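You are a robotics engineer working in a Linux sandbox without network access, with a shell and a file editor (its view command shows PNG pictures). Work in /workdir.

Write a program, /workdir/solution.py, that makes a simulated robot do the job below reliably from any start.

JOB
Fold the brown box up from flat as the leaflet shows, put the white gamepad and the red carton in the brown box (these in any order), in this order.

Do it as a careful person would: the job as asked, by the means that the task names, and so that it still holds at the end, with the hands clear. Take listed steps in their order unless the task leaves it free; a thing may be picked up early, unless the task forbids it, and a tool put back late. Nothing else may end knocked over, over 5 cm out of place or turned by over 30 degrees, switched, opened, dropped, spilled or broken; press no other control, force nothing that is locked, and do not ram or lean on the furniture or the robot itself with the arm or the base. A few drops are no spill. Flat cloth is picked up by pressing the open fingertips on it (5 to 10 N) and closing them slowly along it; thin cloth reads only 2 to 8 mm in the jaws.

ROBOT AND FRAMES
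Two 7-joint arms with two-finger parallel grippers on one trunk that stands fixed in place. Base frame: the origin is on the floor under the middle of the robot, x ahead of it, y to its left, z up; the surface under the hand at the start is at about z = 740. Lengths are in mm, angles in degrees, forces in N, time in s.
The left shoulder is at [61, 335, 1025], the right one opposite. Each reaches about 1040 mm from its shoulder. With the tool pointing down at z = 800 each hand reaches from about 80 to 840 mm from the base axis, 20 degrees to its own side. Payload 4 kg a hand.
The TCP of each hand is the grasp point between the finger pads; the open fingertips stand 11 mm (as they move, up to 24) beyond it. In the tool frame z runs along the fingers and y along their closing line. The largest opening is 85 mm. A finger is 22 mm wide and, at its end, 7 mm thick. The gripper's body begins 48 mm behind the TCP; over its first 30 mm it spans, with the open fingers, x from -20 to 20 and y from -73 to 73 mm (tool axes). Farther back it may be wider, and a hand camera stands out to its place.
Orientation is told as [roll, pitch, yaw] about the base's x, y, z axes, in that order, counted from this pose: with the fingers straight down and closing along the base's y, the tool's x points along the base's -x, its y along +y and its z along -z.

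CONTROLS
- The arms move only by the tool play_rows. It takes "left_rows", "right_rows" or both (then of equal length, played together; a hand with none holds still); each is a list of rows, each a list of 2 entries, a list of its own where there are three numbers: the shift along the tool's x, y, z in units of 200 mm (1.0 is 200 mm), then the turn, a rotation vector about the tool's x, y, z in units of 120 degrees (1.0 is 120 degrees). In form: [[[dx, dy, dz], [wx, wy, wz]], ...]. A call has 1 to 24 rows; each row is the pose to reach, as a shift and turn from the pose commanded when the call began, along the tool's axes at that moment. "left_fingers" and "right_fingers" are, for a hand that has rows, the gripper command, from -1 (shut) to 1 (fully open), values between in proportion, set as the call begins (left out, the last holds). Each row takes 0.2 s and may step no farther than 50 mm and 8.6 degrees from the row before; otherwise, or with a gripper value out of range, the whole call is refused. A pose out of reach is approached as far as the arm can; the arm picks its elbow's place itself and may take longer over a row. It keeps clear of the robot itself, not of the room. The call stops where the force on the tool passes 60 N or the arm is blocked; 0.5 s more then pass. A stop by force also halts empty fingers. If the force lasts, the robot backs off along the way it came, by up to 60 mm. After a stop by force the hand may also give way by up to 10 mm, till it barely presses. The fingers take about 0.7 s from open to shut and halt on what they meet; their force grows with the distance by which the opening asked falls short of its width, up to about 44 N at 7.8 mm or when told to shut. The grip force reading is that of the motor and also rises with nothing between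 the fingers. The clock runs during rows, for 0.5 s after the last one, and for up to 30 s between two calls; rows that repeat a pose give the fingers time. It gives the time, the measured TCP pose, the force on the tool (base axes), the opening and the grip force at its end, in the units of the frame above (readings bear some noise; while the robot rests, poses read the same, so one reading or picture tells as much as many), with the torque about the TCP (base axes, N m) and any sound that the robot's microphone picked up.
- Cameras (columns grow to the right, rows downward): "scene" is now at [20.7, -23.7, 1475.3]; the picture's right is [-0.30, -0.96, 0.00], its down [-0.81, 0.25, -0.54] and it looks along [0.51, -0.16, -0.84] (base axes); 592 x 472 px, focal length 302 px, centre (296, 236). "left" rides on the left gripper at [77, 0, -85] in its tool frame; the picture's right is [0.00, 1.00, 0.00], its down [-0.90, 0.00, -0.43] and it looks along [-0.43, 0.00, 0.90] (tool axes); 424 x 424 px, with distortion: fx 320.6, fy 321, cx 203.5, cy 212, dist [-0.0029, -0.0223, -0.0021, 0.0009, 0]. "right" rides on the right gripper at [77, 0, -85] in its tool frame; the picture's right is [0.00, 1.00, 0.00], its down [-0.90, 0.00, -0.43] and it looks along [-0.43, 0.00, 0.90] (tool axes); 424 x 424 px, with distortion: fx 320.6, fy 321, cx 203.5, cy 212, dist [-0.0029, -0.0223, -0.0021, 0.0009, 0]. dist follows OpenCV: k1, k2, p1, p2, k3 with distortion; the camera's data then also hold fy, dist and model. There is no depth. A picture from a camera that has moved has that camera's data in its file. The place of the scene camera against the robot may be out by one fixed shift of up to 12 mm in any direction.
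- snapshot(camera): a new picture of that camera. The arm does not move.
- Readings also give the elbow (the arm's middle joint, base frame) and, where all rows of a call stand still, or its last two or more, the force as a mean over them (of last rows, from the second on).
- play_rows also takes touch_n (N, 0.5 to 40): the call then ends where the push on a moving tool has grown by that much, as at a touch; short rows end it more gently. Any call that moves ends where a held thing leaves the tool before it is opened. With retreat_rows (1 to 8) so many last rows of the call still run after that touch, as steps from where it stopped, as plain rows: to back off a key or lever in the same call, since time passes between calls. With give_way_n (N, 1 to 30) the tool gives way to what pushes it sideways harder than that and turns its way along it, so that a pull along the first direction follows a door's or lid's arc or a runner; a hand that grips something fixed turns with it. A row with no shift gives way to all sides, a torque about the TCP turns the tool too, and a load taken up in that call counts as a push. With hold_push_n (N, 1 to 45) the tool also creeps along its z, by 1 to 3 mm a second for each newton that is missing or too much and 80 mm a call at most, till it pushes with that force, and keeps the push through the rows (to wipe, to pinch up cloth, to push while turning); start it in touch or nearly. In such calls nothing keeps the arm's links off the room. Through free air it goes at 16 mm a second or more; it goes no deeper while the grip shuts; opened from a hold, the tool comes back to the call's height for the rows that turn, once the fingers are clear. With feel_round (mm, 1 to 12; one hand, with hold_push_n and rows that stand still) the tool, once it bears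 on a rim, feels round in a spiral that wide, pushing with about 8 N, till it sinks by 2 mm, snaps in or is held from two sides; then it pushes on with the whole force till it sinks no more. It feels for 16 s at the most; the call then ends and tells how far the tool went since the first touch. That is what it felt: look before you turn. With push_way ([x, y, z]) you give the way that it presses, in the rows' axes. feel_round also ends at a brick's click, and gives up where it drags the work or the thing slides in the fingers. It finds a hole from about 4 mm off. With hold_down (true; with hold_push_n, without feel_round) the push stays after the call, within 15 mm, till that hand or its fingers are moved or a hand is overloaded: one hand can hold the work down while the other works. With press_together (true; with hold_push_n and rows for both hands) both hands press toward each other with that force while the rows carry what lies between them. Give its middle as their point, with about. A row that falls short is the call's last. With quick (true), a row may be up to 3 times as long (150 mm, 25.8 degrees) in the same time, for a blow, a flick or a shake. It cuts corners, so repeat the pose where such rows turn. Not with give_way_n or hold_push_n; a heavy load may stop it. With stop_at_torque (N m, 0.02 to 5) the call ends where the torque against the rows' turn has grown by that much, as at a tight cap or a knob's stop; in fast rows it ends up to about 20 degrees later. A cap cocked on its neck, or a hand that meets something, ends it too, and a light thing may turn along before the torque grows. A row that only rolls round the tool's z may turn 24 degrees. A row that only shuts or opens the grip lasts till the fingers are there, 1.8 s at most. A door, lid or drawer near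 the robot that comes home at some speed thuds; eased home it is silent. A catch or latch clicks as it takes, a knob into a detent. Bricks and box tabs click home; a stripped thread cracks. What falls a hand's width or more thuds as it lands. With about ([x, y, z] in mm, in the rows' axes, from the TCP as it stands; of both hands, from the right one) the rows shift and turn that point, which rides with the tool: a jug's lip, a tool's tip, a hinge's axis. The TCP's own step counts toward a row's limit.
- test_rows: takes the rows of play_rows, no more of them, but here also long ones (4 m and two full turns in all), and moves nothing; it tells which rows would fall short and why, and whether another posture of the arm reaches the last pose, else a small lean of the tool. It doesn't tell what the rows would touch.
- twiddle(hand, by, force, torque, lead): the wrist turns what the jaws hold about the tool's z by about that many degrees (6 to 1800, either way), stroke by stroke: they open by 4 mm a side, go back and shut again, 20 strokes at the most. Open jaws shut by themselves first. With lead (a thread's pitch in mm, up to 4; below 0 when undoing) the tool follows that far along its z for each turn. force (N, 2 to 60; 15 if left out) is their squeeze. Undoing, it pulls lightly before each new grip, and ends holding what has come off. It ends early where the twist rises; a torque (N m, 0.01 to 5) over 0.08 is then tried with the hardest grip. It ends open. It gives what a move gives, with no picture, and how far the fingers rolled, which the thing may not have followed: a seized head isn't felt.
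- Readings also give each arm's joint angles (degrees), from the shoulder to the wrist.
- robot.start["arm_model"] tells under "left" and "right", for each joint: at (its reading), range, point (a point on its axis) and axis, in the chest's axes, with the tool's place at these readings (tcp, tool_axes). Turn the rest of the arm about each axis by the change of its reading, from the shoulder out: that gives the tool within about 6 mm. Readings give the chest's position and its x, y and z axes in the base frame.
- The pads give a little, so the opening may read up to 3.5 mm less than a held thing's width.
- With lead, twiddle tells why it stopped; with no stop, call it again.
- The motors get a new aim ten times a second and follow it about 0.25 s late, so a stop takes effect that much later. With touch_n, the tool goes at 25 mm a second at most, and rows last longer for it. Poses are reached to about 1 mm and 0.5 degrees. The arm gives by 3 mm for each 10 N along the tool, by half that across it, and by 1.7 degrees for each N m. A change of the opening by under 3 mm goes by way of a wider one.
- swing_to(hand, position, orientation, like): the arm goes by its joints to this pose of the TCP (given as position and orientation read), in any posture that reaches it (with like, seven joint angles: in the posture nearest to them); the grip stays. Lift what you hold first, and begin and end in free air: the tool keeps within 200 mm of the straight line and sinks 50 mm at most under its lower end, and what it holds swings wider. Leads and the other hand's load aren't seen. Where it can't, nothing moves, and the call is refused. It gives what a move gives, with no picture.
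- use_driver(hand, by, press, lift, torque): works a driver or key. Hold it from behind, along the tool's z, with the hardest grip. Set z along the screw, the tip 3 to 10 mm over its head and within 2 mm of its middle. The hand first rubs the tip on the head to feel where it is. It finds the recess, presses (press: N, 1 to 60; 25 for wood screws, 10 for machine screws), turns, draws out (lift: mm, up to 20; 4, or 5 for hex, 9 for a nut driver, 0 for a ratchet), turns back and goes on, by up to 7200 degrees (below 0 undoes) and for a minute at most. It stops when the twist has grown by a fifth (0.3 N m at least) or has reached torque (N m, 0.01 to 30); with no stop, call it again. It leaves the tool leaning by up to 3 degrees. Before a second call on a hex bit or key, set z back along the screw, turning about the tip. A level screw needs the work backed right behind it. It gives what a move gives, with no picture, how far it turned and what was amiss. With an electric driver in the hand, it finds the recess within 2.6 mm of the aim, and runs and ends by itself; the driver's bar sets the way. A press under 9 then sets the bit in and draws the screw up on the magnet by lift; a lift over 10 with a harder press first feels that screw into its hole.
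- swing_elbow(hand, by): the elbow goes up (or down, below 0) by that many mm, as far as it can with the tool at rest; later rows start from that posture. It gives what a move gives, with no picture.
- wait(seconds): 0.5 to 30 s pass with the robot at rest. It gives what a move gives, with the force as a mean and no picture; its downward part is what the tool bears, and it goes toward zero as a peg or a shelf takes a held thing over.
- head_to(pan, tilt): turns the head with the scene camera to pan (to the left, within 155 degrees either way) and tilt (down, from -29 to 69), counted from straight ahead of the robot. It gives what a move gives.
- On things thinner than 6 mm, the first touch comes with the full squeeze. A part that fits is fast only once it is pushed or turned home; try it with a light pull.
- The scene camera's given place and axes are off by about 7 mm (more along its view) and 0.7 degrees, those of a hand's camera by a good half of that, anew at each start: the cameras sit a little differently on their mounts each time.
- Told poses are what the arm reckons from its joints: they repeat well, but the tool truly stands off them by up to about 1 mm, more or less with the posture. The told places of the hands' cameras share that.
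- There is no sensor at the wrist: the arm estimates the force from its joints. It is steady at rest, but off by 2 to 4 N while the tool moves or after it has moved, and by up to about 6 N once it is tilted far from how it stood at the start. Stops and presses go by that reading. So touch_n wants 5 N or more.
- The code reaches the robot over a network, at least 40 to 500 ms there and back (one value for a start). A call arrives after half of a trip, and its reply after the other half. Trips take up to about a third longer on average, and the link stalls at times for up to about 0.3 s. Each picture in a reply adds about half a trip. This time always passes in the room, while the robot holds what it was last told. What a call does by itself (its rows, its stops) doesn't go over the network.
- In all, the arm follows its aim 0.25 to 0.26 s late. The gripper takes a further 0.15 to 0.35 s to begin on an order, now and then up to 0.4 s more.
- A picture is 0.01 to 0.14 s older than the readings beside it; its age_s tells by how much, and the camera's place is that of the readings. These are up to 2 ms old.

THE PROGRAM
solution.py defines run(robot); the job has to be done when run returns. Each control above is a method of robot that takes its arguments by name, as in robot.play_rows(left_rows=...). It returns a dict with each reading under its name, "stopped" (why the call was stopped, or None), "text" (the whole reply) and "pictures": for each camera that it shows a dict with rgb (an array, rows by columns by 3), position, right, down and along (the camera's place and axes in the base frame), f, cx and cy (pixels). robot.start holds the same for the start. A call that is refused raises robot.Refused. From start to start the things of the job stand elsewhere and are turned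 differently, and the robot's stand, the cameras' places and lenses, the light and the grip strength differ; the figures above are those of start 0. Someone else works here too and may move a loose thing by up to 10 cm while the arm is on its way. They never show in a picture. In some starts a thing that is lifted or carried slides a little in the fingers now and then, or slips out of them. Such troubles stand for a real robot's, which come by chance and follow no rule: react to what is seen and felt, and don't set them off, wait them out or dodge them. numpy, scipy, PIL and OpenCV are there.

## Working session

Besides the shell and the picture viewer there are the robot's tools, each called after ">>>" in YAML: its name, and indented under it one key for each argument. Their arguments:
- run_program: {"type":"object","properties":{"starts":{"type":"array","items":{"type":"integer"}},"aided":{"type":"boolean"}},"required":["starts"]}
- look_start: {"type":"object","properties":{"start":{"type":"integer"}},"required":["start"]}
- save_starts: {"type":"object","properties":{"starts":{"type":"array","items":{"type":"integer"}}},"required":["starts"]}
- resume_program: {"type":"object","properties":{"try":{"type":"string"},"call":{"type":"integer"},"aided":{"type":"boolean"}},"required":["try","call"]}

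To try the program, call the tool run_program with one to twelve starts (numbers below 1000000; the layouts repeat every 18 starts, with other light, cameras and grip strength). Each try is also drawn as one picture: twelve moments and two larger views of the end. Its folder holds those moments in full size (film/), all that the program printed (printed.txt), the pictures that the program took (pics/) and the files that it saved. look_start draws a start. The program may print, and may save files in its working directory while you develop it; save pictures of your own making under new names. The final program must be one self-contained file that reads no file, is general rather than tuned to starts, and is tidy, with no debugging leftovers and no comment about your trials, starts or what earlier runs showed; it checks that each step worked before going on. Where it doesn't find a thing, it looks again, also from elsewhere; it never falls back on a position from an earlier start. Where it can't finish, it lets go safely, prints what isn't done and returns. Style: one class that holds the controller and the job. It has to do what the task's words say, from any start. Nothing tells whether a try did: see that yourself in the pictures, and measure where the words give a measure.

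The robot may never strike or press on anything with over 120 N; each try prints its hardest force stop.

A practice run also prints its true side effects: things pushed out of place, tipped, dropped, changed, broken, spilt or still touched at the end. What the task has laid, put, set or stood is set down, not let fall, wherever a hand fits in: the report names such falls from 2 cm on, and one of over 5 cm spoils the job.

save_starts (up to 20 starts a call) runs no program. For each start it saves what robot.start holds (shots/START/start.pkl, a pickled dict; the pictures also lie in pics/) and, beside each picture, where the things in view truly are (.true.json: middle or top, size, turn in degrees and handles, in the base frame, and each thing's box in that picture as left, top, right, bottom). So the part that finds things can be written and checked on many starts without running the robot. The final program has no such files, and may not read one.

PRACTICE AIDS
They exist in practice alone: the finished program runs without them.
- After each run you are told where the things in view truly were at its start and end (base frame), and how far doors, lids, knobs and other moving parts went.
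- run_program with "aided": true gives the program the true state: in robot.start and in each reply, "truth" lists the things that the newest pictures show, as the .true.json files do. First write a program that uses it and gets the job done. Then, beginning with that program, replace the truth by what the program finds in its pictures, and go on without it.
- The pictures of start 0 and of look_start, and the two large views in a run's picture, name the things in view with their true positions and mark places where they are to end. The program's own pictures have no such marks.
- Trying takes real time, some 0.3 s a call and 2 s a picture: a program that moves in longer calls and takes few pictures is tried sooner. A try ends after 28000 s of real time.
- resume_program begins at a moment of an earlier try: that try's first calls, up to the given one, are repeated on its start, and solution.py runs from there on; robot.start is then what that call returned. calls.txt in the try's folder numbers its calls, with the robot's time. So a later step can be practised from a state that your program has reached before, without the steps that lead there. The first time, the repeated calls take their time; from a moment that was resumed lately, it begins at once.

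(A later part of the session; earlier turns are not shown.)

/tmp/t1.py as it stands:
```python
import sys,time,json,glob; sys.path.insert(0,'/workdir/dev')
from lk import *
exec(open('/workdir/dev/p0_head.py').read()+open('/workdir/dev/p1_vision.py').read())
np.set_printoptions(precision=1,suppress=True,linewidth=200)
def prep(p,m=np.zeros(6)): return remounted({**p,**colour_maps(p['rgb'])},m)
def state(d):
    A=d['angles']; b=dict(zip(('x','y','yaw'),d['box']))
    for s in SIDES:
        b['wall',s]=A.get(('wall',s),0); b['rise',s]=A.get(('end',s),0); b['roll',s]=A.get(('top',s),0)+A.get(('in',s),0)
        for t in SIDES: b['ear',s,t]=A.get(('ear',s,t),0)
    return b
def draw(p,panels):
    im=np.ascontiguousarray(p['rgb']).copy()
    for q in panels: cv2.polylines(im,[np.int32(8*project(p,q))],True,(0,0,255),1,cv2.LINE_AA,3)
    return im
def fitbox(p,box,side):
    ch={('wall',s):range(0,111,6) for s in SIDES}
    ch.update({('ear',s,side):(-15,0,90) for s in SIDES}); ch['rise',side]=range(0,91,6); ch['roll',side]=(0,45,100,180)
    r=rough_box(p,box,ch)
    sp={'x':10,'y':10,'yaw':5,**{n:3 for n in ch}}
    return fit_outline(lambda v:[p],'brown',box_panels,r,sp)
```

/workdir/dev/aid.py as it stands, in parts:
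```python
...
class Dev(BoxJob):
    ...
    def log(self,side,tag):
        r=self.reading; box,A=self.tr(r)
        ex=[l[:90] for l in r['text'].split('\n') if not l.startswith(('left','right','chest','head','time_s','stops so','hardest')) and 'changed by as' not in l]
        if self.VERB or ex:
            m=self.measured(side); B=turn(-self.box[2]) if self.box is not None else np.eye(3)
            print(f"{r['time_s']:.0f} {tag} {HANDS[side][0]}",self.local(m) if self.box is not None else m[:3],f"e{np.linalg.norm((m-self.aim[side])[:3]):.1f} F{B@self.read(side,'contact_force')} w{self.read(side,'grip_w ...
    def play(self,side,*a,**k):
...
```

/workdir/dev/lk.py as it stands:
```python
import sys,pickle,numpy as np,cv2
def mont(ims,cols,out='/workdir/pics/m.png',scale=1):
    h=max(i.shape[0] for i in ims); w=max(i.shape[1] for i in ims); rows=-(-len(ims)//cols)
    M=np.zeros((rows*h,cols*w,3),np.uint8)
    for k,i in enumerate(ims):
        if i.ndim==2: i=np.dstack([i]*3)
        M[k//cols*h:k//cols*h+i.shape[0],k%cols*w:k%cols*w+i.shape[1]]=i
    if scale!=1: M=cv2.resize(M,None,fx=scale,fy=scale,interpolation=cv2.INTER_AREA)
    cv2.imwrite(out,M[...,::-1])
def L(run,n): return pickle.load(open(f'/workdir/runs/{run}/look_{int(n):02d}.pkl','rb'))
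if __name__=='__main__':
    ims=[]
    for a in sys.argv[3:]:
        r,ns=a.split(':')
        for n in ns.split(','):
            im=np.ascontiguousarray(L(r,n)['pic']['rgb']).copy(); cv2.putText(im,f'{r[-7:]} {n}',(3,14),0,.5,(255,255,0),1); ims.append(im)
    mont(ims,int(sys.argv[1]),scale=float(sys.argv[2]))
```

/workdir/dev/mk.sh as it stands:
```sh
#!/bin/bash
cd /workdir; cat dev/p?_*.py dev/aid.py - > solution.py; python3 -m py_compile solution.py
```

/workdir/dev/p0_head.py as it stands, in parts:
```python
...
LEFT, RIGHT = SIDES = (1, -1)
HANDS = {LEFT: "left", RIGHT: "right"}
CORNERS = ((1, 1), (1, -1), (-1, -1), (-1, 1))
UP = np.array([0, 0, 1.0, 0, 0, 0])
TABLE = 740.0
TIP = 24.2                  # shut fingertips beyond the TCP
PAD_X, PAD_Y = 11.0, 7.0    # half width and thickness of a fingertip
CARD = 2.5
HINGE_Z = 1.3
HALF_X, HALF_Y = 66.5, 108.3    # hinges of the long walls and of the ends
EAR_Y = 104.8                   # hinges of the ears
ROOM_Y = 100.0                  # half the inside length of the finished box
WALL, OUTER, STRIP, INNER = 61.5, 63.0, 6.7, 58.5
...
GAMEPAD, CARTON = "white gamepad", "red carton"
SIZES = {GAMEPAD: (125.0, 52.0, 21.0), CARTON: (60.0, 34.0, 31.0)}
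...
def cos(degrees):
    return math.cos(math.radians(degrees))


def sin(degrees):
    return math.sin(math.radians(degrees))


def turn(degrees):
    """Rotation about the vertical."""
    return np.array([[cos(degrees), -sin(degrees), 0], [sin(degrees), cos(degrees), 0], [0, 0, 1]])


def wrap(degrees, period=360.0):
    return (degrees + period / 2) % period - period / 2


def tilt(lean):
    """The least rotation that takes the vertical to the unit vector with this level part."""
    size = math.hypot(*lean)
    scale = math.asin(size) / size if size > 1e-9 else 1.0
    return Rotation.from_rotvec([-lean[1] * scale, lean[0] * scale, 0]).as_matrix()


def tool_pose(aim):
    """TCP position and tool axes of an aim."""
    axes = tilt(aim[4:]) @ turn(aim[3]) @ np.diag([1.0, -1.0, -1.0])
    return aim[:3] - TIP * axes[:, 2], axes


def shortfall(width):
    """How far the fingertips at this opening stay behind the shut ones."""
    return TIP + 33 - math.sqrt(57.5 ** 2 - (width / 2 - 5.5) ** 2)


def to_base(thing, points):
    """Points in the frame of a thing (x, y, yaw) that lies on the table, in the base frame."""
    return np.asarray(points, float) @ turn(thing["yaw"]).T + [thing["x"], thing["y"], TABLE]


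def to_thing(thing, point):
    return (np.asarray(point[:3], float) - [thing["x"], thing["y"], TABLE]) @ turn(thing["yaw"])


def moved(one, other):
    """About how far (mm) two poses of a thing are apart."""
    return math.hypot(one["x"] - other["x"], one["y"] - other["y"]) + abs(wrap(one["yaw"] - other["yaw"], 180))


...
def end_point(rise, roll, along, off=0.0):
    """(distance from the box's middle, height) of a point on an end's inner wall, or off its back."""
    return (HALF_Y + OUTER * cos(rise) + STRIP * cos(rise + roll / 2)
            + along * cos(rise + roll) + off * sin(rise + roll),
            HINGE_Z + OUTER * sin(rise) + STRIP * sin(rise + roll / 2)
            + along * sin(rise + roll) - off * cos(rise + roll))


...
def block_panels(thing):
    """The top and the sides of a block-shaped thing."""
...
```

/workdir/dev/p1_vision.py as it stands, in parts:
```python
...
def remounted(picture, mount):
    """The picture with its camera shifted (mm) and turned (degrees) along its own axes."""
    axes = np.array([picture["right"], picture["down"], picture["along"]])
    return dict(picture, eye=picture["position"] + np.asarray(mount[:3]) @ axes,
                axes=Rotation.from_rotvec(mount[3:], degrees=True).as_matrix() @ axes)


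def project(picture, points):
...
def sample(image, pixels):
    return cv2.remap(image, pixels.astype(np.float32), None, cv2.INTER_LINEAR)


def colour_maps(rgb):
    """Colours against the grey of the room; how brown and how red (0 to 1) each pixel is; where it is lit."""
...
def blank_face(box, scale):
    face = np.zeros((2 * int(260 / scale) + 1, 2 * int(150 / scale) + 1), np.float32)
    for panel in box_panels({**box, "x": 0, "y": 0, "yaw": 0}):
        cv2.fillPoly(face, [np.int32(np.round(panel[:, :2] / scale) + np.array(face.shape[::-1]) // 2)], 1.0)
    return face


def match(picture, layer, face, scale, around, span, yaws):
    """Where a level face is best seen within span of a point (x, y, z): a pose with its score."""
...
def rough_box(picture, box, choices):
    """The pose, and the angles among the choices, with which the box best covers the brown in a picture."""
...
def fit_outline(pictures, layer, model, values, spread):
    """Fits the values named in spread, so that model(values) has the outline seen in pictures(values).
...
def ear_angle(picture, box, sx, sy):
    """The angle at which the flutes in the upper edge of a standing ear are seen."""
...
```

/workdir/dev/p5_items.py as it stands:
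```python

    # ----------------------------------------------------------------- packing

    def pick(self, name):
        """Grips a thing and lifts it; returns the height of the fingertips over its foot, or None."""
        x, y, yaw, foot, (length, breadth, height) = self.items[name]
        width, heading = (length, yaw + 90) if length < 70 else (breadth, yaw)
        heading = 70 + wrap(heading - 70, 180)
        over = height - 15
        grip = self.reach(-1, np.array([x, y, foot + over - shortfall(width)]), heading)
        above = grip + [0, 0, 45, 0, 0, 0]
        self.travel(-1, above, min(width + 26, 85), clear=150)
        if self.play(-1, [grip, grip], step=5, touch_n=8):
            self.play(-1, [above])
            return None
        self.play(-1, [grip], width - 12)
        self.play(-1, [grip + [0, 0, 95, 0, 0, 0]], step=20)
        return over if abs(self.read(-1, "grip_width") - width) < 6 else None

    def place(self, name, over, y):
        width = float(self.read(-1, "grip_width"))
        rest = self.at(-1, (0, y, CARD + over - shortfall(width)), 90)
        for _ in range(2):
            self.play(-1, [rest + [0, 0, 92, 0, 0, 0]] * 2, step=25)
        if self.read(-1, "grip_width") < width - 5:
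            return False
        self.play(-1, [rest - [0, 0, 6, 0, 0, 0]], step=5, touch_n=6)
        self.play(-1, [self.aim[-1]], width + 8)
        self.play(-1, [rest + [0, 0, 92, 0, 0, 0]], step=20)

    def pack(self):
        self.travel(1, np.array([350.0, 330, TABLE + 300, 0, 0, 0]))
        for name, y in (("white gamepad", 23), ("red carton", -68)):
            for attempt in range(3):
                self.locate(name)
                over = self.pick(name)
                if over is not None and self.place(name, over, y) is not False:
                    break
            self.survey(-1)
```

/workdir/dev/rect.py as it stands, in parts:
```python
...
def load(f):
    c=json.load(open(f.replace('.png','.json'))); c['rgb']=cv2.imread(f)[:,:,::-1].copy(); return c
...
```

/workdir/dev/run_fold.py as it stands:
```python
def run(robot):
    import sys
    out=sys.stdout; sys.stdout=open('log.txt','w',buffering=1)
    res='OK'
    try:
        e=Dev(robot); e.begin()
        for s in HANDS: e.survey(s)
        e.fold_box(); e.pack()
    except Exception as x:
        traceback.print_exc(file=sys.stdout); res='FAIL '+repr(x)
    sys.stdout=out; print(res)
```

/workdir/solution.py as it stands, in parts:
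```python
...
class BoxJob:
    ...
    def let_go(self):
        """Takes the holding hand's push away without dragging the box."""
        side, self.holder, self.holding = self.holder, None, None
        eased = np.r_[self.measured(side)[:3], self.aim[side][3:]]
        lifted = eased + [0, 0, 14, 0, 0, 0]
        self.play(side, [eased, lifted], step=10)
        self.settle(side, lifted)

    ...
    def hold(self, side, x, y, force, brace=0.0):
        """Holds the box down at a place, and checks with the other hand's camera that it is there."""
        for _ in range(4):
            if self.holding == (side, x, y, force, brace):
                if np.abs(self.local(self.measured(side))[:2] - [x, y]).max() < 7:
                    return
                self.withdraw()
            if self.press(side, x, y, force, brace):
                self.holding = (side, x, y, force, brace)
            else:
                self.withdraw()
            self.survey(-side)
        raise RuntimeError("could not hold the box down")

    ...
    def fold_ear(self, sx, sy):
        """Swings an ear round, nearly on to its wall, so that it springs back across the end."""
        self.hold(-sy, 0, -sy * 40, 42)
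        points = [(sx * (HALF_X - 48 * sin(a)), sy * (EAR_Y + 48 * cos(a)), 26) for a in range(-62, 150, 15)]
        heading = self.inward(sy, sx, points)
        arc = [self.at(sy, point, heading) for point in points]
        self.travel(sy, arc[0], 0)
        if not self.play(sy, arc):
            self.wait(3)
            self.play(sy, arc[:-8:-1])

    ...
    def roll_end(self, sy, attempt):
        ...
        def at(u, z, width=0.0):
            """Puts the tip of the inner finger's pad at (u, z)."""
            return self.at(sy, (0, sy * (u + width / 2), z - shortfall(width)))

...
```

```bash
cd /workdir; cat > dev/p2_move.py <<'E'
class BoxJob:
    """The controller and the job. A step that can't be done raises RuntimeError."""

    def __init__(self, robot):
        self.robot = robot
        self.reading = robot.start
        self.aim = {side: np.zeros(6) for side in SIDES}
        self.aim = {side: self.measured(side) for side in SIDES}
        self.shoulder = {side: np.add(robot.start["chest position"], robot.start["arm_model"][hand]["point"][1])
                         for side, hand in HANDS.items()}
        self.mounts = {camera: np.zeros(6) for camera in ("scene", "left", "right")}
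        self.views = {}         # each hand's last picture of the box
        self.holder = None      # the hand that holds the box down
        self.stance = None      # where and how it does so
        self.carried = None     # the aim at which the thing in the right hand was picked up
        self.clicks = 0
        self.box = {(part, side): 0.0 for part in ("wall", "rise", "roll") for side in SIDES}
        self.box.update({("ear", sx, sy): 0.0 for sx, sy in CORNERS})

    # ------------------------------------------------------------------ moving

    def read(self, side, name):
        return np.array(self.reading[f"{HANDS[side]}_{name}"], float)

    def measured(self, side):
        """The aim at which a hand is read to stand."""
        axes = Rotation.from_euler("xyz", self.read(side, "orientation"), degrees=True).as_matrix()
        axes = axes @ np.diag([-1.0, 1.0, -1.0])
        lean = -axes[:2, 2]
        ahead = tilt(lean).T @ axes[:, 0]
        heading = self.aim[side][3]
        heading += wrap(math.degrees(math.atan2(ahead[1], ahead[0])) - heading)
        return np.r_[self.read(side, "position") + TIP * axes[:, 2], heading, lean]

    def tips(self, side):
        """Where a hand's shut fingertips are, in the box frame."""
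        return to_thing(self.box, self.measured(side))

    def play(self, side, aims, width=None, step=40.0, **options):
        """Moves a hand through aims in straight lines; returns why it was stopped, if it was."""
        path = [self.aim[side]]
        for aim in aims:
            change = aim - path[-1]
            angle = abs(change[3]) / (2 if options.get("quick") else 1) + 65 * np.linalg.norm(change[4:])
            count = max(1, math.ceil(max(np.linalg.norm(change[:3]) / step, angle / 8)))
            path += [aim - change * (1 - k / count) for k in range(1, count + 1)]
        if width is not None:
            options[f"{HANDS[side]}_fingers"] = float(np.clip(width / 42.5 - 1, -1, 1))
        for first in range(1, len(path), 24):
            part = path[first:first + 24]
            origin, axes = tool_pose(self.aim[side])
            options[f"{HANDS[side]}_rows"] = [
                [(axes.T @ (place - origin) / 200).tolist(),
                 (Rotation.from_matrix(axes.T @ frame).as_rotvec(degrees=True) / 120).tolist()]
                for place, frame in map(tool_pose, part)]
            self.reading = self.robot.play_rows(**options)
            self.clicks += self.reading["text"].count("click")
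            if self.reading["stopped"]:
                self.aim[side] = (self.aim[side] + part[-1]) / 2    # tells which way round the heading went
                self.aim[side] = self.measured(side)
                return self.reading["stopped"]
            self.aim[side] = part[-1]
        return None

    def wait(self, seconds):
        self.reading = self.robot.wait(seconds=seconds)

    def settle(self, side, aim):
        """Makes good what a hand stands off its aim, unless something is in its way."""
        for _ in range(3):
            error = self.measured(side) - aim
            if np.linalg.norm(error[:3]) < 3 and abs(error[3]) < 1.5 and np.linalg.norm(error[4:]) < 0.03:
                return True
            self.aim[side] = self.measured(side)
            if np.linalg.norm(self.read(side, "contact_force")) > 10 or self.play(side, [aim, aim]):
                break
        return False

    def travel(self, side, aim, width=None, clear=140.0):
        """Goes up to a clear height over the table, across, and down to an aim in free air."""
        up, over = self.aim[side].copy(), aim.copy()
        up[2] = max(up[2], TABLE + clear)
        over[2] = max(over[2], TABLE + clear)
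        return not self.play(side, [up, over, over, aim, aim], width, quick=True) and self.settle(side, aim)

    def reach(self, side, tips, heading, lean=(0.0, 0.0)):
        """An aim, leant as far as it takes to keep the wrist in easy reach and not far out to the side."""
        hand, shoulder, tips = 334.0, self.shoulder[side], np.asarray(tips, float)
        wrist = tips[:2] + hand * np.asarray(lean)
        wrist[1] = side * min(side * wrist[1], max(side * shoulder[1], side * tips[1] - 20))
        for _ in range(2):
            rise = tips[2] + math.sqrt(max(hand ** 2 - np.sum((wrist - tips[:2]) ** 2), 0)) - shoulder[2]
            out = wrist - shoulder[:2]
            span = np.linalg.norm(out)
            wanted = np.clip(math.hypot(span, rise), 280.0, 718.0)
            wrist = shoulder[:2] + out / span * math.sqrt(wanted ** 2 - rise ** 2)
        if np.linalg.norm(wrist - tips[:2]) > 0.8 * hand:
            raise RuntimeError("it is out of reach")
        return np.r_[tips, heading, (wrist - tips[:2]) / hand]

    def at(self, side, point, heading=0.0, lean=(0.0, 0.0)):
        """An aim given in the box frame."""
        yaw = self.box["yaw"]
        return self.reach(side, to_base(self.box, point), yaw + heading, turn(yaw)[:2, :2] @ lean)

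    def inward(self, side, sx, points):
        """A heading (box frame) that keeps the camera over the box while the tips pass these points."""
        if sx < 0:
            return 0.0
        out = to_base(self.box, points) - self.shoulder[side]
        bearings = np.degrees(np.arctan2(out[:, 1], out[:, 0])) - self.box["yaw"]
        left, right = min(180.0, bearings.min() + 172), max(-180.0, bearings.max() - 172)
        own, other = (left, right) if side == LEFT else (right, left)
        return own if 180 - abs(own) < 3 * (180 - abs(other)) else other

    def take_posture(self, side):
        """Swings an arm to the posture with the elbow up and the wrist in the middle of its range."""
        for x, y in ((450, 220), (400, 280), (500, 160)):
            aim = np.array([x, side * y, TABLE + 260, 0, 0, 0], float)
            try:
                self.reading = self.robot.swing_to(hand=HANDS[side], position=tool_pose(aim)[0].tolist(),
                                                   orientation=[0, 0, 180], like=[15, 15, 0, 95, 0, 70, -15])
            except self.robot.Refused:
                continue
            self.aim[side] = aim
            if self.settle(side, aim):
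                return
        raise RuntimeError(f"the {HANDS[side]} arm can't take up its working posture")

    def park(self, side):
        """Takes a hand away from the work, and out of the head camera's view of it."""
        self.travel(side, np.array([440.0, side * 310.0, TABLE + 280, 0, 0, 0]), clear=200)

E
cat > dev/p3_look.py <<'E'
    # ----------------------------------------------------------------- looking

    def look(self, camera):
        picture = self.robot.snapshot(camera=camera)["pictures"][camera]
        return remounted({**picture, **colour_maps(picture["rgb"])}, self.mounts[camera])

    def glances(self, pan):
        """Pictures of the table: from the head, then from the right hand at one place after another."""
        self.reading = self.robot.head_to(pan=pan, tilt=55)
        yield self.look("scene")
        for x, y in ((440, -310), (620, -310), (560, -60), (380, -60)):
            self.travel(RIGHT, self.reach(RIGHT, (x, y, TABLE + 290), 0, (-0.2, 0)), 85)
            yield self.look("right")
            yield self.look("scene")

    def lookout(self, side):
        """The aim from which a hand's camera looks straight down on that end of the box."""
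        return self.at(side, (-35, side * 110, 220), lean=(-sin(20), 0))

    def find_blank(self):
        """Finds the flat box, and sets both hand cameras right by views of it from two directions."""
        for picture in self.glances(-5):
            found = match(picture, "brown", blank_face(self.box, 5), 5, (520, -60, TABLE), 330, range(-90, 90, 5))
            if found["score"] < 0.6:
                continue
            self.box.update(found)
            views = []
            for side, hand in HANDS.items():
                self.travel(side, self.at(side, (0, side * 150, 230), side * 80), 85)
                views.append((hand, self.look(hand)))
                self.travel(side, self.lookout(side))
                self.views[side] = self.look(hand)
                views.append((hand, self.views[side]))
            spread = {(hand, k): 2.5 if k < 3 else 0.3 for hand in HANDS.values() for k in range(6)}
            fit = fit_outline(lambda guess: [remounted(view, [guess[hand, k] for k in range(6)]) for hand, view in views],
                              "brown", box_panels, {**dict.fromkeys(spread, 0.0), **rough_box(views[-1][1], self.box, {})},
                              {**spread, "x": 10, "y": 10, "yaw": 5})
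            if fit["score"] > 0.8:
                self.mounts.update({hand: np.array([fit[hand, k] for k in range(6)]) for hand in HANDS.values()})
                self.box = {name: fit[name] for name in self.box}
                return
            for side in SIDES:
                self.park(side)
        raise RuntimeError("the flat box was not found")

    def survey(self, side, choices=None):
        """Measures the box with a hand's camera; choices holds the angles that may have changed a lot."""
        for _ in range(4):
            if np.abs(self.aim[side] - self.lookout(side)).max() > 25 or self.read(side, "grip_width") < 80:
                self.travel(side, self.lookout(side), 85)
            picture = self.views[side] = self.look(HANDS[side])
            rough = rough_box(picture, self.box, choices or {})
            near = [("wall", sx) for sx in SIDES] + [("ear", sx, side) for sx in SIDES] + [("rise", side), ("roll", side)]
            spread = {"x": 10, "y": 10, "yaw": 5, **{name: 3 for name in near if rough[name]}}
            fit = fit_outline(lambda _: [picture], "brown", box_panels, rough, spread)
            if fit["score"] < 0.55:
                self.withdraw()
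                self.park(side)
                self.box = rough_box(self.look("scene"), self.box, {})
                continue
            last, self.box = self.box, fit
            if moved(fit, last) < 25:
                return
        raise RuntimeError("the box is not seen well enough")

    def clutter(self, side, x, y):
        """How much (0 for bare table) a hand's last picture shows where its fingers would go down."""
        patch = np.dstack([*np.mgrid[x - 12:x + 16:2, y - 18:y + 19:2], np.full((14, 19), CARD)])
        colours = np.log(sample(self.views[side]["colours"], project(self.views[side], to_base(self.box, patch))) + 0.1)
        return min(max(np.ptp(colours) - 0.35, np.abs(colours).max() - 0.5, 0.0), 1.0)

E
cat > dev/p4_fold.py <<'E'
    # ------------------------------------------------------- holding the box down

    def press(self, side, x, y, brace):
        """Presses shut fingers on the base, braced (N, along x) against a push to come.

        The hand leans away from the other one; on the middle line it also turns its narrow side to it."""
        above = self.at(side, (x, y, 13), side * 90 * (x == 0), (0, side * sin(22 if x else 13)))
        close_by = self.holder == side and abs(above[3] - self.aim[side][3]) < 20
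        if self.holder == side:
            self.let_go()
        else:
            self.withdraw()
        self.holder = side
        if not self.travel(side, above, 0, clear=13 if close_by else 120):
            return False
        wanted = turn(self.box["yaw"]) @ [-brace, 0, 42]
        aims = [above - 9 * UP, above - 11 * UP, above - 26 * UP]
        for _ in range(3):
            if self.play(side, aims + aims[-1:], step=6):
                return False
            missing = wanted - self.read(side, "contact_force")
            here = self.measured(side)
            give = self.aim[side][:3] - here[:3] - missing / 1.7
            aims = [np.r_[here[:3] + give * min(1, 28 / np.linalg.norm(give)), above[3:]]]
            if np.linalg.norm(aims[0] - self.aim[side]) < 3:
                break
        force = float(np.clip(self.read(side, "contact_force")[2], 15, 44))
        down = (-tool_pose(above)[1][2]).tolist()
        stopped = self.play(side, [self.aim[side]] * 2, hold_push_n=force, hold_down=True, push_way=down)
        return not stopped and abs(self.tips(side)[2] - CARD) < 6

    def let_go(self):
        """Takes the holding hand's push away without dragging the box."""
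        side, self.holder, self.stance = self.holder, None, None
        eased = np.r_[self.measured(side)[:3], self.aim[side][3:]]
        self.play(side, [eased, eased + 12 * UP], step=10)
        self.settle(side, eased + 12 * UP)

    def withdraw(self):
        """Takes the holding hand, if there is one, up and out of the box."""
        side = self.holder
        if side:
            self.let_go()
            self.travel(side, self.lookout(side))

    def hold(self, side, x, y, brace=0.0):
        """Holds the box down at a place, and checks with the other hand's camera that it is there."""
        for _ in range(5):
            if self.stance == (side, x, y, brace):
                if np.abs(self.tips(side)[:2] - [x, y]).max() < 8:
                    return
                self.withdraw()
            if self.press(side, x, y, brace):
                self.stance = (side, x, y, brace)
            else:
                self.withdraw()
            self.survey(-side)
        raise RuntimeError("the box can't be held down")

    # ----------------------------------------------------------------- folding

    def meet_edge(self, side, sx, edge, y, heading):
        """Feels for the top of flat card, then sets shut fingers against its cut edge at x = sx * edge.

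        Returns the tips' distance from the middle line and their height."""
        def at(x, z):
            return self.at(side, (sx * x, y, z), heading)

        if not self.travel(side, at(edge - 2, 12), 0) or not self.play(side, [at(edge - 2, -6)], step=3, touch_n=5):
            return None
        height = min(self.tips(side)[2], CARD + 3) - 1.8
        outside = edge + PAD_X + 7
        self.play(side, [at(edge - 2, height + 6), at(outside, height + 6)] + [at(outside, height)] * 2, step=10)
        self.play(side, [at(edge + PAD_X - 6, height)], step=2, touch_n=5)
        return np.clip(abs(self.tips(side)[0]), edge + PAD_X - 3, edge + PAD_X + 4), height

    def bend_wall(self, sx, side, y):
        """Lifts a long wall by its edge, then holds it far over, so that it springs back upright."""
        heading = self.inward(side, sx, [(sx * 150, y, 0), (sx * 20, y, 0)])

        def at(x, z, aside=0):
            return self.at(side, (sx * x, y + side * aside, z), heading)

        if self.box["wall", sx] < 50:
            met = self.meet_edge(side, sx, HALF_X + WALL, y, heading)
            if met is None:
                return
            radius = WALL - 9
            arc = [at(met[0] - WALL + radius * cos(a), met[1] + radius * sin(a)) for a in (0, 0, 8, 18, 28, 38, 50)]
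            if self.play(side, arc + [at(146, 45), at(146, 20), at(146, 6)]):
                return
        elif not self.travel(side, at(146, 6), 0):
            return
        sweep = [at(HALF_X + PAD_X + 57 * cos(a), 57 * sin(a) - 10) for a in (16, 28, 42, 56, 70)]
        sweep += [at(HALF_X + PAD_X + 48 * cos(a) + HINGE_Z * sin(a), HINGE_Z + 48 * sin(a) - HINGE_Z * cos(a), 17)
                  for a in (85, 100, 115, 130, 145, 157)]
        if not self.play(side, sweep, step=15):
            self.wait(10)
            self.play(side, sweep[:2:-1], step=20)

    def fold_wall(self, sx, attempt):
        def drawback(site):
            side, y = site
            stretch = np.linalg.norm(to_base(self.box, (sx * 140, y, 0))[:2] - self.shoulder[side][:2])
            return 3 * self.clutter(side, sx * 146, y) + abs(stretch - 450) / 400 + abs(abs(y) - 50) / 200

        side, y = sorted(((side, side * y) for side in SIDES for y in (25, 50, 75)), key=drawback)[attempt // 3]
        self.hold(-side, -sx * 35, y - side * 70, sx * 5)
        self.bend_wall(sx, side, y)
        self.box.update({("wall", sx): 88, ("ear", sx, LEFT): -15, ("ear", sx, RIGHT): -15})
        self.survey(side, {("wall", sx): (0, 30, 55, 65, 75, 82, 88, 96), ("ear", sx, side): (0, -15)})
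        return self.box["wall", sx] > 76

    def fold_ear(self, sx, sy, attempt):
        """Swings an ear round, nearly on to its wall, so that it springs back across the end."""
        self.hold(-sy, 0, -sy * 40)
        points = [(sx * (HALF_X - 48 * sin(a)), sy * (EAR_Y + 48 * cos(a)), 26) for a in range(-62, 150, 15)]
        heading = self.inward(sy, sx, points)
        arc = [self.at(sy, point, heading) for point in points]
        if self.travel(sy, arc[0], 0) and not self.play(sy, arc):
            self.wait(3 + 2 * attempt)
            self.play(sy, arc[:-8:-1])
        self.box["ear", sx, sy] = 92
        self.survey(sy, {("ear", sx, sy): (-15, 92), ("wall", sx): (70, 79, 88)})
        self.box["ear", sx, sy] = ear_angle(self.views[sy], self.box, sx, sy)
        return self.box["ear", sx, sy] > 70

    def square_wall(self, sx, side, attempt):
        """Nudges a long wall in until its ears stand on the base; else they are too high for the ends."""
        self.hold(-side, 0, -side * 40)
        deepest = -4 - attempt
        points = [(sx * (HALF_X + HINGE_Z + PAD_X + out), side * 45, 42) for out in (28, deepest, deepest, deepest, 12)]
        heading = self.inward(side, sx, points)
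        path = [self.at(side, point, heading) for point in points]
        if self.travel(side, path[0], 0):
            self.play(side, path, step=8)
        self.box["wall", sx] = 88
        self.survey(side, {("wall", sx): (70, 79, 88)})
        return self.box["wall", sx] > 85 - attempt

    def raise_end(self, sy, attempt):
        """Bends an end up by its side edge, so that it stays high enough to be pushed from behind."""
        if self.box["rise", sy] > 22:
            return True
        start = end_point(0, 0, 22)[0]
        sx = sorted((-1, 1), key=lambda sx: self.clutter(sy, sx * 84, sy * start))[attempt // 3]
        self.hold(-sy, 0, sy * 35, sx * 7)
        heading = self.inward(sy, sx, [(sx * 75, sy * start, 0), (sx * 75, sy * HALF_Y, 0)])
        met = self.meet_edge(sy, sx, 61.5, sy * start, heading)

        def at(rise, out, under):
            u, z = end_point(rise, 0, 22 - 4 * min(1, rise / 30), under)
            return self.at(sy, (sx * (met[0] + out), sy * u, max(z - HINGE_Z, 0) + met[1]), heading)

        if met is not None:
            first = [at(a, -6 - a / 15, 0) for a in (0, 0, 4, 10, 18, 27, 36, 36)]
            lower_hold = [at(36, 10, 0), at(6, 10, 9), at(6, 10, 9)]
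            second = [at(a, -6 - a / 30, 9) for a in (6, 6, 15, 27, 40, 53, 66, 78, 86, 86, 86, 86, 70, 55)]
            self.play(sy, first + lower_hold + second + [at(55, 12, 9)])
        self.survey(sy, {("rise", sy): range(0, 60, 7)})
        return self.box["rise", sy] > 22

    def roll_end(self, sy):
        """Pushes an end upright, rolls its inner wall over the ears and pinches it until the tabs drop in."""
        def at(u, z, width=0.0):
            """Puts the tip of the inner finger's pad at (u, z)."""
            return self.at(sy, (0, sy * (u + width / 2), z - shortfall(width)))

        def pinch(u, z, width, squeeze=0.0):
            for _ in range(2):      # card that slides in the fingers ends a call early
                if not self.play(sy, [at(u, z, width)] * 3, width - squeeze):
                    break
            return self.read(sy, "grip_width")

        edge = [end_point(rise, 0, INNER) for rise in np.linspace(min(self.box["rise", sy], 50) - 6, 90, 7)]
        push = [at(u + PAD_Y + 1, max(z - 22, 7)) for u, z in edge]
        if not self.travel(sy, at(edge[0][0] + PAD_Y + 7, max(edge[0][1] - 22, 7)), 0, clear=150):
            return
        if self.box["roll", sy] > 40:
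            push = [at(u + PAD_Y + 8, z - 12) for u, z in (end_point(rise, 0, -STRIP) for rise in (30, 50, 70, 90))]
            push.append(at(HALF_Y + 8, 100))
        if self.play(sy, push, step=15):
            return
        behind = [at(*end_point(90, roll, 41, off), 50) for roll, off in ((45, 6), (45, 6), (45, 6), (70, 4))]
        over = [at(*end_point(90, roll, 42, HINGE_Z), 50) for roll in (90, 105, 120, 120)]
        self.play(sy, behind, 50, step=8)
        self.play(sy, over, step=6)
        for roll, lift in ((140, 0), (155, 0), (155, 5)):
            u, z = end_point(90, roll, 42, HINGE_Z)
            pinch(u, z + lift, HALF_Y + 3 - u)
        for _ in range(4):
            width = pinch(HALF_Y - 7, z + 6, 9, squeeze=5)
            if width < 10.5:
                break
            pinch(HALF_Y - width - 2, z + 6, width + 7)
        pinch(HALF_Y - 10, z - 3, 15)
        pinch(HALF_Y - 22, z, 40)

    def lock_end(self, sy, attempt):
        """Rolls an end in, and presses on its top until the tabs click home."""
        if self.box["rise", sy] < 80:
            self.insist(self.raise_end, sy)
            for sx in SIDES:
                if attempt or self.box["wall", sx] < 84:
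                    self.insist(self.square_wall, sx, sy)
            self.hold(-sy, 0, -sy * 40)
            self.clicks = 0
            self.roll_end(sy)
            self.box.update({("rise", sy): 90, ("roll", sy): 180})
            self.survey(sy, {("rise", sy): range(34, 91, 7), ("roll", sy): (0, 50, 105, 180)})
            if self.box["rise", sy] < 80:
                return False
        above = self.at(sy, (0, sy * (HALF_Y - 7), OUTER + 12))
        if self.travel(sy, above, 0):
            self.play(sy, [above - (20 + 2 * attempt) * UP] * 8 + [above], step=5)
        self.survey(sy, {("rise", sy): range(34, 91, 7)})
        return self.box["rise", sy] > 80 and (self.clicks > 0 or attempt > 0)

    @staticmethod
    def insist(step, *part):
        """Repeats a step until it is seen to have worked."""
        if not any(step(*part, attempt) for attempt in range(5)):
            raise RuntimeError(f"the step '{step.__name__.replace('_', ' ')}' keeps failing")

    def fold_box(self):
        """Long walls up, ears in, ends up and over, as on the leaflet."""
        self.find_blank()
        for sx in (-1, 1):
            self.insist(self.fold_wall, sx)
        for sy in (-self.holder, self.holder):
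            for sx in SIDES:
                self.insist(self.fold_ear, sx, sy)
        for sx in SIDES:
            self.insist(self.square_wall, sx, sy)
        for sy in (sy, -sy):
            self.insist(self.lock_end, sy)
        self.withdraw()
        self.park(LEFT)

E
cat > /tmp/t3.py <<'E'
exec(open('/tmp/t1.py').read())
def detect(p,name,around,span):
    z=TABLE+SIZES[name][2]+1
    layer,face=("colours",gamepad_face) if name==GAMEPAD else ("red",carton_face)
    f=match(p,layer,face(3),3,(*around,z),span,range(0,360 if name==GAMEPAD else 180,10)); s0=f['score']
    if name==GAMEPAD: f=match(p,layer,face(1),1,(f['x'],f['y'],z),8,f['yaw']+np.arange(-8,9))
    else: f=fit_outline(lambda _:[p],'red',block_panels,{**f,'size':SIZES[name]},{'x':10,'y':10,'yaw':10})
    return s0,f
for s in range(18):
    st=pickle.load(open(f'/workdir/shots/{s}/start.pkl','rb')); out=f'{s:2d}'
    for cam in ('right','scene'):
        T=json.load(open(glob.glob(f'/workdir/shots/{s}/pics/*{cam}.true.json')[0])); T=T if isinstance(T,list) else T['things']; T={t['name']:t for t in T}
        p=prep(st['pictures'][cam])
        for n in SIZES:
            t0=time.time(); s0,f=detect(p,n,(520,-280),330); t=T.get(n)
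            out+=f" | {cam[0]}{n[0]} {'v' if t and 'box' in t else '-'} {s0:.2f} {f['score']:.2f}"+(f" {np.hypot(f['x']-t['centre'][0],f['y']-t['centre'][1]):3.0f} {wrap(f['yaw']-t['yaw'],180):3.0f}" if t else ' '*8)
    print(out,f'{time.time()-t0:.1f}')
E
python3 /tmp/t3.py
```

```text
 0 | rw v 0.82 0.88   3   0 | rr v 0.85 0.97   1   1 | sw - 0.32 0.21 164  75 | sr - 0.00 0.00 551  -3 0.1
 1 | rw v 0.84 0.89   2   0 | rr v 0.83 1.00   4  -0 | sw - 0.44 0.35 446 -46 | sr - 0.00 0.00 472  -8 0.1
 2 | rw v 0.79 0.88   6  -1 | rr v 0.79 1.00   7  -1 | sw v 0.84 0.85  10  -1 | sr v 0.85 0.99   9   3 0.1
 3 | rw v 0.82 0.85   8   0 | rr v 0.91 0.99   7  -1 | sw v 0.86 0.85  15   0 | sr v 0.83 1.00  16   8 0.1
 4 | rw v 0.80 0.89   8   0 | rr v 0.96 0.96   6  -2 | sw v 0.83 0.78   5   2 | sr v 0.88 0.96   3  10 0.1
 5 | rw v 0.84 0.87   2  -1 | rr v 0.84 1.00   1   1 | sw v 0.38 0.27 321  77 | sr v 0.87 1.00  13  -1 0.2
 6 | rw v 0.87 0.90   9  -2 | rr v 0.93 0.93   4  -2 | sw - 0.34 0.23 465 -79 | sr v 0.92 1.00  11  -1 0.1
 7 | rw v 0.88 0.89   3   0 | rr v 0.75 0.96   4  -2 | sw - 0.32 0.26 401 -52 | sr - 0.00 0.00 458 -45 0.1
 8 | rw v 0.78 0.83   3   0 | rr v 0.95 0.99   4  -0 | sw v 0.80 0.82  25  -1 | sr v 0.81 1.00  29   1 0.1
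 9 | rw v 0.83 0.87  10  -1 | rr v 0.86 0.99  11   3 | sw v 0.84 0.84  22   0 | sr v 0.81 1.00  26  -0 0.1
10 | rw v 0.85 0.89   3   0 | rr v 0.85 1.00   3  -1 | sw v 0.44 0.32  18   2 | sr v 0.71 0.43  22 -61 0.1
11 | rw v 0.77 0.90   2   0 | rr v 0.90 0.94   1   1 | sw v 0.81 0.86  14  -1 | sr v 0.76 0.46  22 -89 0.2
12 | rw v 0.73 0.81   5   0 | rr v 0.40 0.72   4  -2 | sw v 0.82 0.82  13   0 | sr v 0.88 0.99  12  -2 0.1
13 | rw v 0.82 0.83   2  -1 | rr - 0.00 0.00 217 -53 | sw v 0.84 0.81   6  -1 | sr v 0.90 1.00   4   3 0.1
14 | rw v 0.88 0.88   9   0 | rr v 0.87 1.00   7  -0 | sw v 0.85 0.82  16   0 | sr v 0.78 1.00  19  -3 0.1
15 | rw v 0.81 0.90   3  -1 | rr v 0.80 0.98   4   1 | sw v 0.84 0.83  18  -1 | sr v 0.78 1.00  20  -5 0.1
16 | rw v 0.78 0.83   4   0 | rr v 0.88 1.00   3  -0 | sw v 0.89 0.89   4   0 | sr v 0.81 1.00   4  -2 0.1
17 | rw v 0.75 0.78   4   0 | rr v 0.88 0.99   6  -1 | sw v 0.76 0.74  16  -1 | sr v 0.87 0.95  21   4 0.1
```

```bash
cd /workdir; python3 - <<'E'
p='dev/p4_fold.py'; s=open(p).read()
a=s.index('    def roll_end'); b=s.index('        for roll, lift in')
s=s[:a]+'''    def straddle(self, sy, u, z, width=0.0):
        """The aim that puts the tip of the inner finger's pad u from the box's middle, at height z."""
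        return self.at(sy, (0, sy * (u + width / 2), z - shortfall(width)))

    def stand_end(self, sy):
        """Pushes a raised end upright and its inner wall level, ending with a finger on either side."""
        rises = np.linspace(min(self.box["rise", sy], 50) - 6, 90, 7)
        if self.box["roll", sy] > 60:       # bent already: the outer finger pushes, the inner one passes over
            push = [self.at(sy, (0, sy * (HALF_Y + 52 * cos(a) + 14 * cos(a) - 43), 50 * sin(a) - 2), lean=(0, sy * 0.26))
                    for a in rises]
            return self.travel(sy, push[0], 85) and not self.play(sy, push, step=10)
        edge = [end_point(a, 0, INNER) for a in rises]
        push = [self.straddle(sy, u + PAD_Y + 1, max(z - 22, 7)) for u, z in [np.add(edge[0], (6, 0))] + edge]
        over = [self.straddle(sy, *end_point(90, roll, 41, off), 50) for roll, off in [(45, 6)] * 3 + [(70, 4), (90, 1.3)]]
        return self.travel(sy, push[0], 0) and not self.play(sy, push, step=15) and not self.play(sy, over, 50, step=8)

    def roll_end(self, sy):
        """Rolls the inner wall down over the ears, and pinches both walls together until the tabs drop in."""
        def pinch(u, z, width, squeeze=0.0):
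            for _ in range(2):      # card that slides in the fingers ends a call early
                if not self.play(sy, [self.straddle(sy, u, z, width)] * 3, width - squeeze, step=6):
                    break
            return self.read(sy, "grip_width")

        for roll in (105, 120):
            pinch(*end_point(90, roll, 42, HINGE_Z), 50)
'''+s[b:]
s=s.replace("            self.roll_end(sy)\n","            if self.stand_end(sy):\n                self.roll_end(sy)\n")
s=s.replace("HALF_Y + 52 * cos(a) + 14 * cos(a) - 43","HALF_Y + 66 * cos(a) - 43")
open(p,'w').write(s)
p='dev/p3_look.py'; s=open(p).read()
s=s.replace('''    def lookout(self, side):
        """The aim from which a hand's camera looks straight down on that end of the box."""
        return self.at(side, (-35, side * 110, 220), lean=(-sin(20), 0))''','''    def lookout(self, side):
        """The aim from which a hand's camera looks straight down: on its end, or into the finished box."""
        return self.at(side, (-35, 0 if self.folded else side * 110, 220), lean=(-sin(20), 0))''')
open(p,'w').write(s)
p='dev/p2_move.py'; s=open(p).read()
s=s.replace("        self.clicks = 0\n","        self.clicks = 0\n        self.folded = False\n        self.packed = {}        # the things last seen in the box\n")
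open(p,'w').write(s)
p='dev/p4_fold.py'; s=open(p).read()
s=s.replace("        self.park(LEFT)\n","        self.park(LEFT)\n        self.folded = True\n")
open(p,'w').write(s)
p='dev/p1_vision.py'; s=open(p).read()
s+='''def spot(picture, name, around, span):
    """The pose of the gamepad or the carton, if it is seen lying within span of a place."""
    length, breadth, height = SIZES[name]
    layer, face, turns = ("colours", gamepad_face, 360) if name == GAMEPAD else ("red", carton_face, 180)
    top = TABLE + height + 1
    rough = match(picture, layer, face(3), 3, (around["x"], around["y"], top), span, range(0, turns, 10))
    if rough["score"] < 0.5:
        return None
    if name == GAMEPAD:
        fine = match(picture, layer, face(1), 1, (rough["x"], rough["y"], top), 8, rough["yaw"] + np.arange(-8, 9))
        fine["size"] = SIZES[name]
    else:
        fine = max((fit_outline(lambda _: [picture], layer, block_panels, {**rough, "size": size}, {"x": 10, "y": 10, "yaw": 10})
                    for size in ((length, breadth, height), (breadth, height, length))), key=lambda fit: fit["score"])
    return fine if fine["score"] > 0.6 else None


'''
open(p,'w').write(s)
open('dev/p5_items.py','w').write('''    # ----------------------------------------------------------------- packing

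    def look_inside(self, side):
        """Measures the finished box, and notes the things that lie in it."""
        self.survey(side)
        things = {name: spot(self.views[side], name, self.box, 110) for name in SIZES}
        self.packed = {name: thing for name, thing in things.items() if thing
                       and (abs(to_thing(self.box, to_base(thing, (0, 0, 0)))[:2]) < (HALF_X - 10, ROOM_Y - 10)).all()}

    def grip_for(self, thing):
        """The aim and the opening that grip a thing the way it is to lie in the box."""
        length, breadth, height = thing["size"]
        width, heading = (length, thing["yaw"] + 90) if length < 70 else (breadth, thing["yaw"])
        tips = to_base(thing, (0, 0, max(height - 17, 5) - shortfall(width)))
        return self.reach(RIGHT, tips, 35 + wrap(heading - 35, 180)), width

    def lower(self, aim):
        """Lowers the right hand to an aim or to a touch; returns how far above the aim it ends."""
        for _ in range(3):
            before = self.measured(RIGHT)[2]
            self.play(RIGHT, [aim], step=5, touch_n=6)
            after = self.measured(RIGHT)[2]
            if after - aim[2] < 9 or before - after < 4:
                break
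        return after - aim[2]

    def pick(self, name):
        """Finds a thing outside the box, grips it and lifts it."""
        sightings = (spot(picture, name, {"x": 520, "y": -200}, 360) for picture in self.glances(-20))
        thing = next(filter(None, sightings), None)
        if thing is None:
            raise RuntimeError(f"the {name} was not found")
        for _ in range(2):
            self.travel(RIGHT, self.grip_for(thing)[0] + 140 * UP, 85)
            if self.read(RIGHT, "elbow")[1] < self.shoulder[RIGHT][1] - 45:
                self.reading = self.robot.swing_elbow(hand="right", by=40)
            last, thing = thing, spot(self.look("right"), name, thing, 120)
            if thing is None:
                return False
            if moved(thing, last) < 40:
                break
        grip, width = self.grip_for(thing)
        self.travel(RIGHT, grip + 70 * UP, width + 24)
        if self.lower(grip) > 6:
            return False
        last, thing = thing, spot(self.look("right"), name, thing, 40)
        if thing is not None and moved(thing, last) > 12:
            return False
        self.play(RIGHT, [grip], width - 12)
        if abs(self.read(RIGHT, "grip_width") - width) > 5:
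            self.play(RIGHT, [grip], width + 24)
            return False
        self.carried = grip
        return True

    def carry(self, aim):
        """Takes the thing in the right hand high over an aim; tells whether it is still held there."""
        width = self.read(RIGHT, "grip_width")
        up, over = self.aim[RIGHT].copy(), aim + 90 * UP
        up[2] = over[2]
        for _ in range(3):
            stopped = self.play(RIGHT, [up, up, over, over], step=25)
            if self.read(RIGHT, "grip_width") < width - 7:
                self.carried = None
                return False
            if not stopped:
                break
            up = np.r_[self.aim[RIGHT][:2], over[2], self.aim[RIGHT][3:]]
        self.settle(RIGHT, over)
        return True

    def release(self):
        """Lets go of a thing that has been set down, opening no wider than the box allows."""
        self.play(RIGHT, [self.aim[RIGHT]], self.read(RIGHT, "grip_width") + 7)
        self.play(RIGHT, [self.aim[RIGHT] + 70 * UP], step=15)
        self.carried = None

    def put_back(self):
        """Sets the thing in the right hand, if there is one, down where it was picked up."""
        grip = self.carried
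        if grip is not None and self.carry(grip):
            self.lower(grip - 6 * UP)
            self.release()

    def berth(self, name):
        """The aim that sets the carried thing on the box's middle line, with the most room about it."""
        half = (SIZES[name][0] if name == GAMEPAD else SIZES[name][1]) / 2
        y = ROOM_Y - 14 - half
        for other in self.packed.values():
            taken = [to_thing(self.box, corner)[1] for corner in block_panels(other)[0]]
            low, high = max((-ROOM_Y, min(taken)), (max(taken), ROOM_Y), key=lambda gap: gap[1] - gap[0])
            y = np.clip((low + high) / 2, half + 4 - ROOM_Y, ROOM_Y - 4 - half)
        grip = self.carried
        way = 1 if grip[3] > self.box["yaw"] else -1
        pitch = grip[4:] @ [cos(grip[3]), sin(grip[3])]
        return self.at(RIGHT, (0, y, grip[2] - TABLE + CARD), way * 90, (0, way * pitch))

    def put_in(self, name, attempt):
        if name not in self.packed and self.pick(name):
            for allowed in (22, 22, 42):
                berth = self.berth(name)
                if not self.carry(berth):
                    break
                if self.lower(berth - 4 * UP) < allowed:
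                    self.release()
                    break
                if not self.carry(self.carried):
                    break
                self.look_inside(LEFT)
                self.park(LEFT)
            self.put_back()
        self.look_inside(RIGHT)
        return name in self.packed

    def pack(self):
        self.look_inside(RIGHT)
        for name in 2 * list(SIZES):
            if name not in self.packed:
                self.insist(self.put_in, name)

    # ----------------------------------------------------------------- the job

    def do(self):
        """Does the job, clears the hands and prints whatever is left undone."""
        for stage in (self.work, self.clear_hands):
            try:
                stage()
            except (RuntimeError, self.robot.Refused) as trouble:
                print("Stopped:", trouble)
        undone = ["the brown box is not folded up"] * (not self.folded)
        undone += [f"the {name} is not in the box" for name in SIZES if name not in self.packed]
        print("Not done: " + "; ".join(undone) if undone else "Done: the box is folded up and both things lie in it.")

    def work(self):
        for side in SIDES:
            self.take_posture(side)
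        self.fold_box()
        self.pack()

    def clear_hands(self):
        self.put_back()
        self.withdraw()
        for side in SIDES:
            self.park(side)


''')
open('dev/run_final.py','w').write('''def run(robot):
    BoxJob(robot).do()
''')
open('dev/aid.py','w').write('''
import pickle, traceback, sys
np.set_printoptions(precision=1, suppress=True, linewidth=200)
class Dev(BoxJob):
    n=0
    def tr(self, r):
        T=self.__dict__.setdefault('T',{})
        for t in r.get('truth',[]): T[t['name']]=t
        b=T.get('brown box')
        if not b: return None,{}
        box=np.array([*b['centre'][:2],b['yaw']%180-90]); A={}
        for n,t in T.items():
            if 'now' in t and 'brown' in n:
                l=turn(-box[2])@(np.array(t['pivot'])-[box[0],box[1],0]); sx=int(np.sign(l[0])); sy=int(np.sign(l[1]))
                k=self.__dict__.setdefault('K',{}).setdefault(n,('wall',sx) if n.endswith(('front wall','back wall')) else ('ear',sx,sy) if 'ear' in n else ('end',sy) if 'outer' in n else ('top',sy) if 'top' in n else ('in',sy))
                A[k]=t['now']
        return box,A
    def fmt(self,A):
        g=lambda *k: round(A.get(k,0))
        if not A: return ''
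        e=lambda s: f"{g('rise',s)} {g('roll',s)}" if ('rise',s) in A else f"{g('end',s)} {g('top',s)} {g('in',s)}"
        return f"F{g('wall',1)} N{g('wall',-1)} L[{g('ear',1,1)} {g('ear',-1,1)}|{e(1)}] R[{g('ear',1,-1)} {g('ear',-1,-1)}|{e(-1)}]".replace('|0 0 0]',']').replace('|0 0]',']').replace(' L[0 0]','').replace(' R[0 0]','')
    def err(self,box):
        if box is None or 'x' not in self.box: return ''
        return np.r_[to_thing(self.box,[box[0],box[1],740])[:2],wrap(box[2]-self.box['yaw'],180)]
    def log(self,side,tag):
        r=self.reading; box,A=self.tr(r)
        ex=['!'+l[:110] for l in r['text'].split('\\n') if not l.startswith(('left','right','chest','head','time_s','stops so','hardest')) and 'changed by as' not in l]
        m=self.measured(side); has='x' in self.box; B=turn(-self.box['yaw']) if has else np.eye(3)
        print(f"{r['time_s']:.0f} {tag} {HANDS[side][0]}",self.tips(side) if has else m[:3],f"e{np.linalg.norm((m-self.aim[side])[:3]):.1f} F{B@self.read(side,'contact_force')} w{self.read(side,'grip_width')} q7 {self.read(side,'joint angles')[6]:.0f} el{self.read(side,'elbow')[1]:.0f}",self.fmt(A),self.err(box),*ex)
    def play(self,side,*a,**k):
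        r=super().play(side,*a,**k); st=[f.name for f in traceback.extract_stack(limit=4)]; self.side=side
        self.log(side,st[2] if st[2] not in('travel','settle') else st[2]+':'+st[1]); return r
    def look(self,cam):
        r=self.robot.snapshot(camera=cam); picture=r['pictures'][cam]
        self.n+=1; self.last=box,A=self.tr(r)
        pickle.dump(dict(cam=cam,pic=picture,box=box,angles=A,T=self.T,prior=dict(self.box),mount=self.mounts[cam],t=self.reading['time_s'],by=[f.name for f in traceback.extract_stack(limit=5)]),open(f'look_{self.n:02d}.pkl','wb'))
        return remounted({**picture, **colour_maps(picture["rgb"])}, self.mounts[cam])
    def survey(self,side,choices=None):
        super().survey(side,choices); box,A=self.last
        print('  LOOK',self.n,HANDS[side][0],f"t{self.reading['time_s']:.0f} s{self.box['score']:.2f}",self.err(box),'est',self.fmt(self.box),'true' if A else '',self.fmt(A))
    def find_blank(self):
        super().find_blank(); print('  CALIB',self.err(self.last[0]),self.mounts['left'],self.mounts['right'])
    def grip_for(self,thing):
        n=GAMEPAD if thing['size'][0]>100 else CARTON; t=self.T.get(n)
        print('  ITEM',self.n,n,np.array([thing[k] for k in('x','y','yaw')]),f"s{thing['score']:.2f}",t and (t['centre'],t['yaw'],t['tilt']))
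        return super().grip_for(thing)
    def insist(self,step,*part):
        def logged(*a):
            ok=step(*a); print('STEP',step.__name__,a,ok,f"t{self.reading['time_s']:.0f}"); return ok
        logged.__name__=step.__name__
        super().insist(logged,*part)
''')
open('dev/run_fold.py','w').write('''def run(robot):
    out=sys.stdout; sys.stdout=open('log.txt','w',buffering=1)
    e=Dev(robot)
    try: e.do()
    except Exception as x:
        traceback.print_exc(file=sys.stdout)
    sys.stdout=out; print(e.folded,list(e.packed))
''')
E
dev/mk.sh < dev/run_fold.py; python3 -m pyflakes solution.py 2>&1 | head; python3 - <<'E'
import pickle
for s in range(18):
    st=pickle.load(open(f'/workdir/shots/{s}/start.pkl','rb')); print(s,st['left_position'],st['right_position'],st['right_orientation'][2], end=' ; ')
E
```

```text
python3.13: No module named pyflakes
0 [537.1, 81.7, 996.5] [341.1, -308.4, 1072.8] -0.1 ; 1 [376.9, 7.5, 1011.5] [339.7, -311.0, 1020.0] 0.1 ; 2 [458.8, 32.6, 991.7] [421.7, -342.5, 976.3] 0.1 ; 3 [532.8, 107.8, 1004.6] [507.1, -368.3, 1065.2] 0.1 ; 4 [537.7, 77.9, 1025.3] [496.6, -378.3, 1077.2] 0.0 ; 5 [373.7, -43.0, 1082.3] [315.6, -334.2, 1067.1] -0.1 ; 6 [536.3, 88.1, 999.1] [321.4, -328.8, 1000.4] 0.1 ; 7 [457.2, 48.2, 977.0] [315.7, -335.5, 983.2] -0.1 ; 8 [376.0, 3.9, 992.3] [470.9, -348.2, 1029.0] 0.1 ; 9 [374.0, 37.0, 1040.6] [417.7, -456.4, 1082.4] -0.1 ; 10 [376.0, 0.5, 1018.6] [290.9, -356.4, 1074.7] 0.0 ; 11 [502.5, 503.0, 1035.3] [482.3, -400.4, 1046.2] 0.0 ; 12 [453.1, 77.9, 1045.0] [469.9, -414.8, 1038.4] 0.0 ; 13 [374.3, 36.0, 1040.4] [499.1, -334.6, 982.9] 0.1 ; 14 [521.8, 152.2, 1000.1] [463.6, -283.4, 1049.7] 0.1 ; 15 [450.9, 89.7, 1047.0] [523.7, -344.6, 980.5] 0.0 ; 16 [538.9, 72.9, 1061.3] [458.8, -389.9, 1051.9] 0.1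 ; 17 [375.3, 34.0, 1027.4] [487.0, -343.1, 1053.3] 0.0 ; 
```

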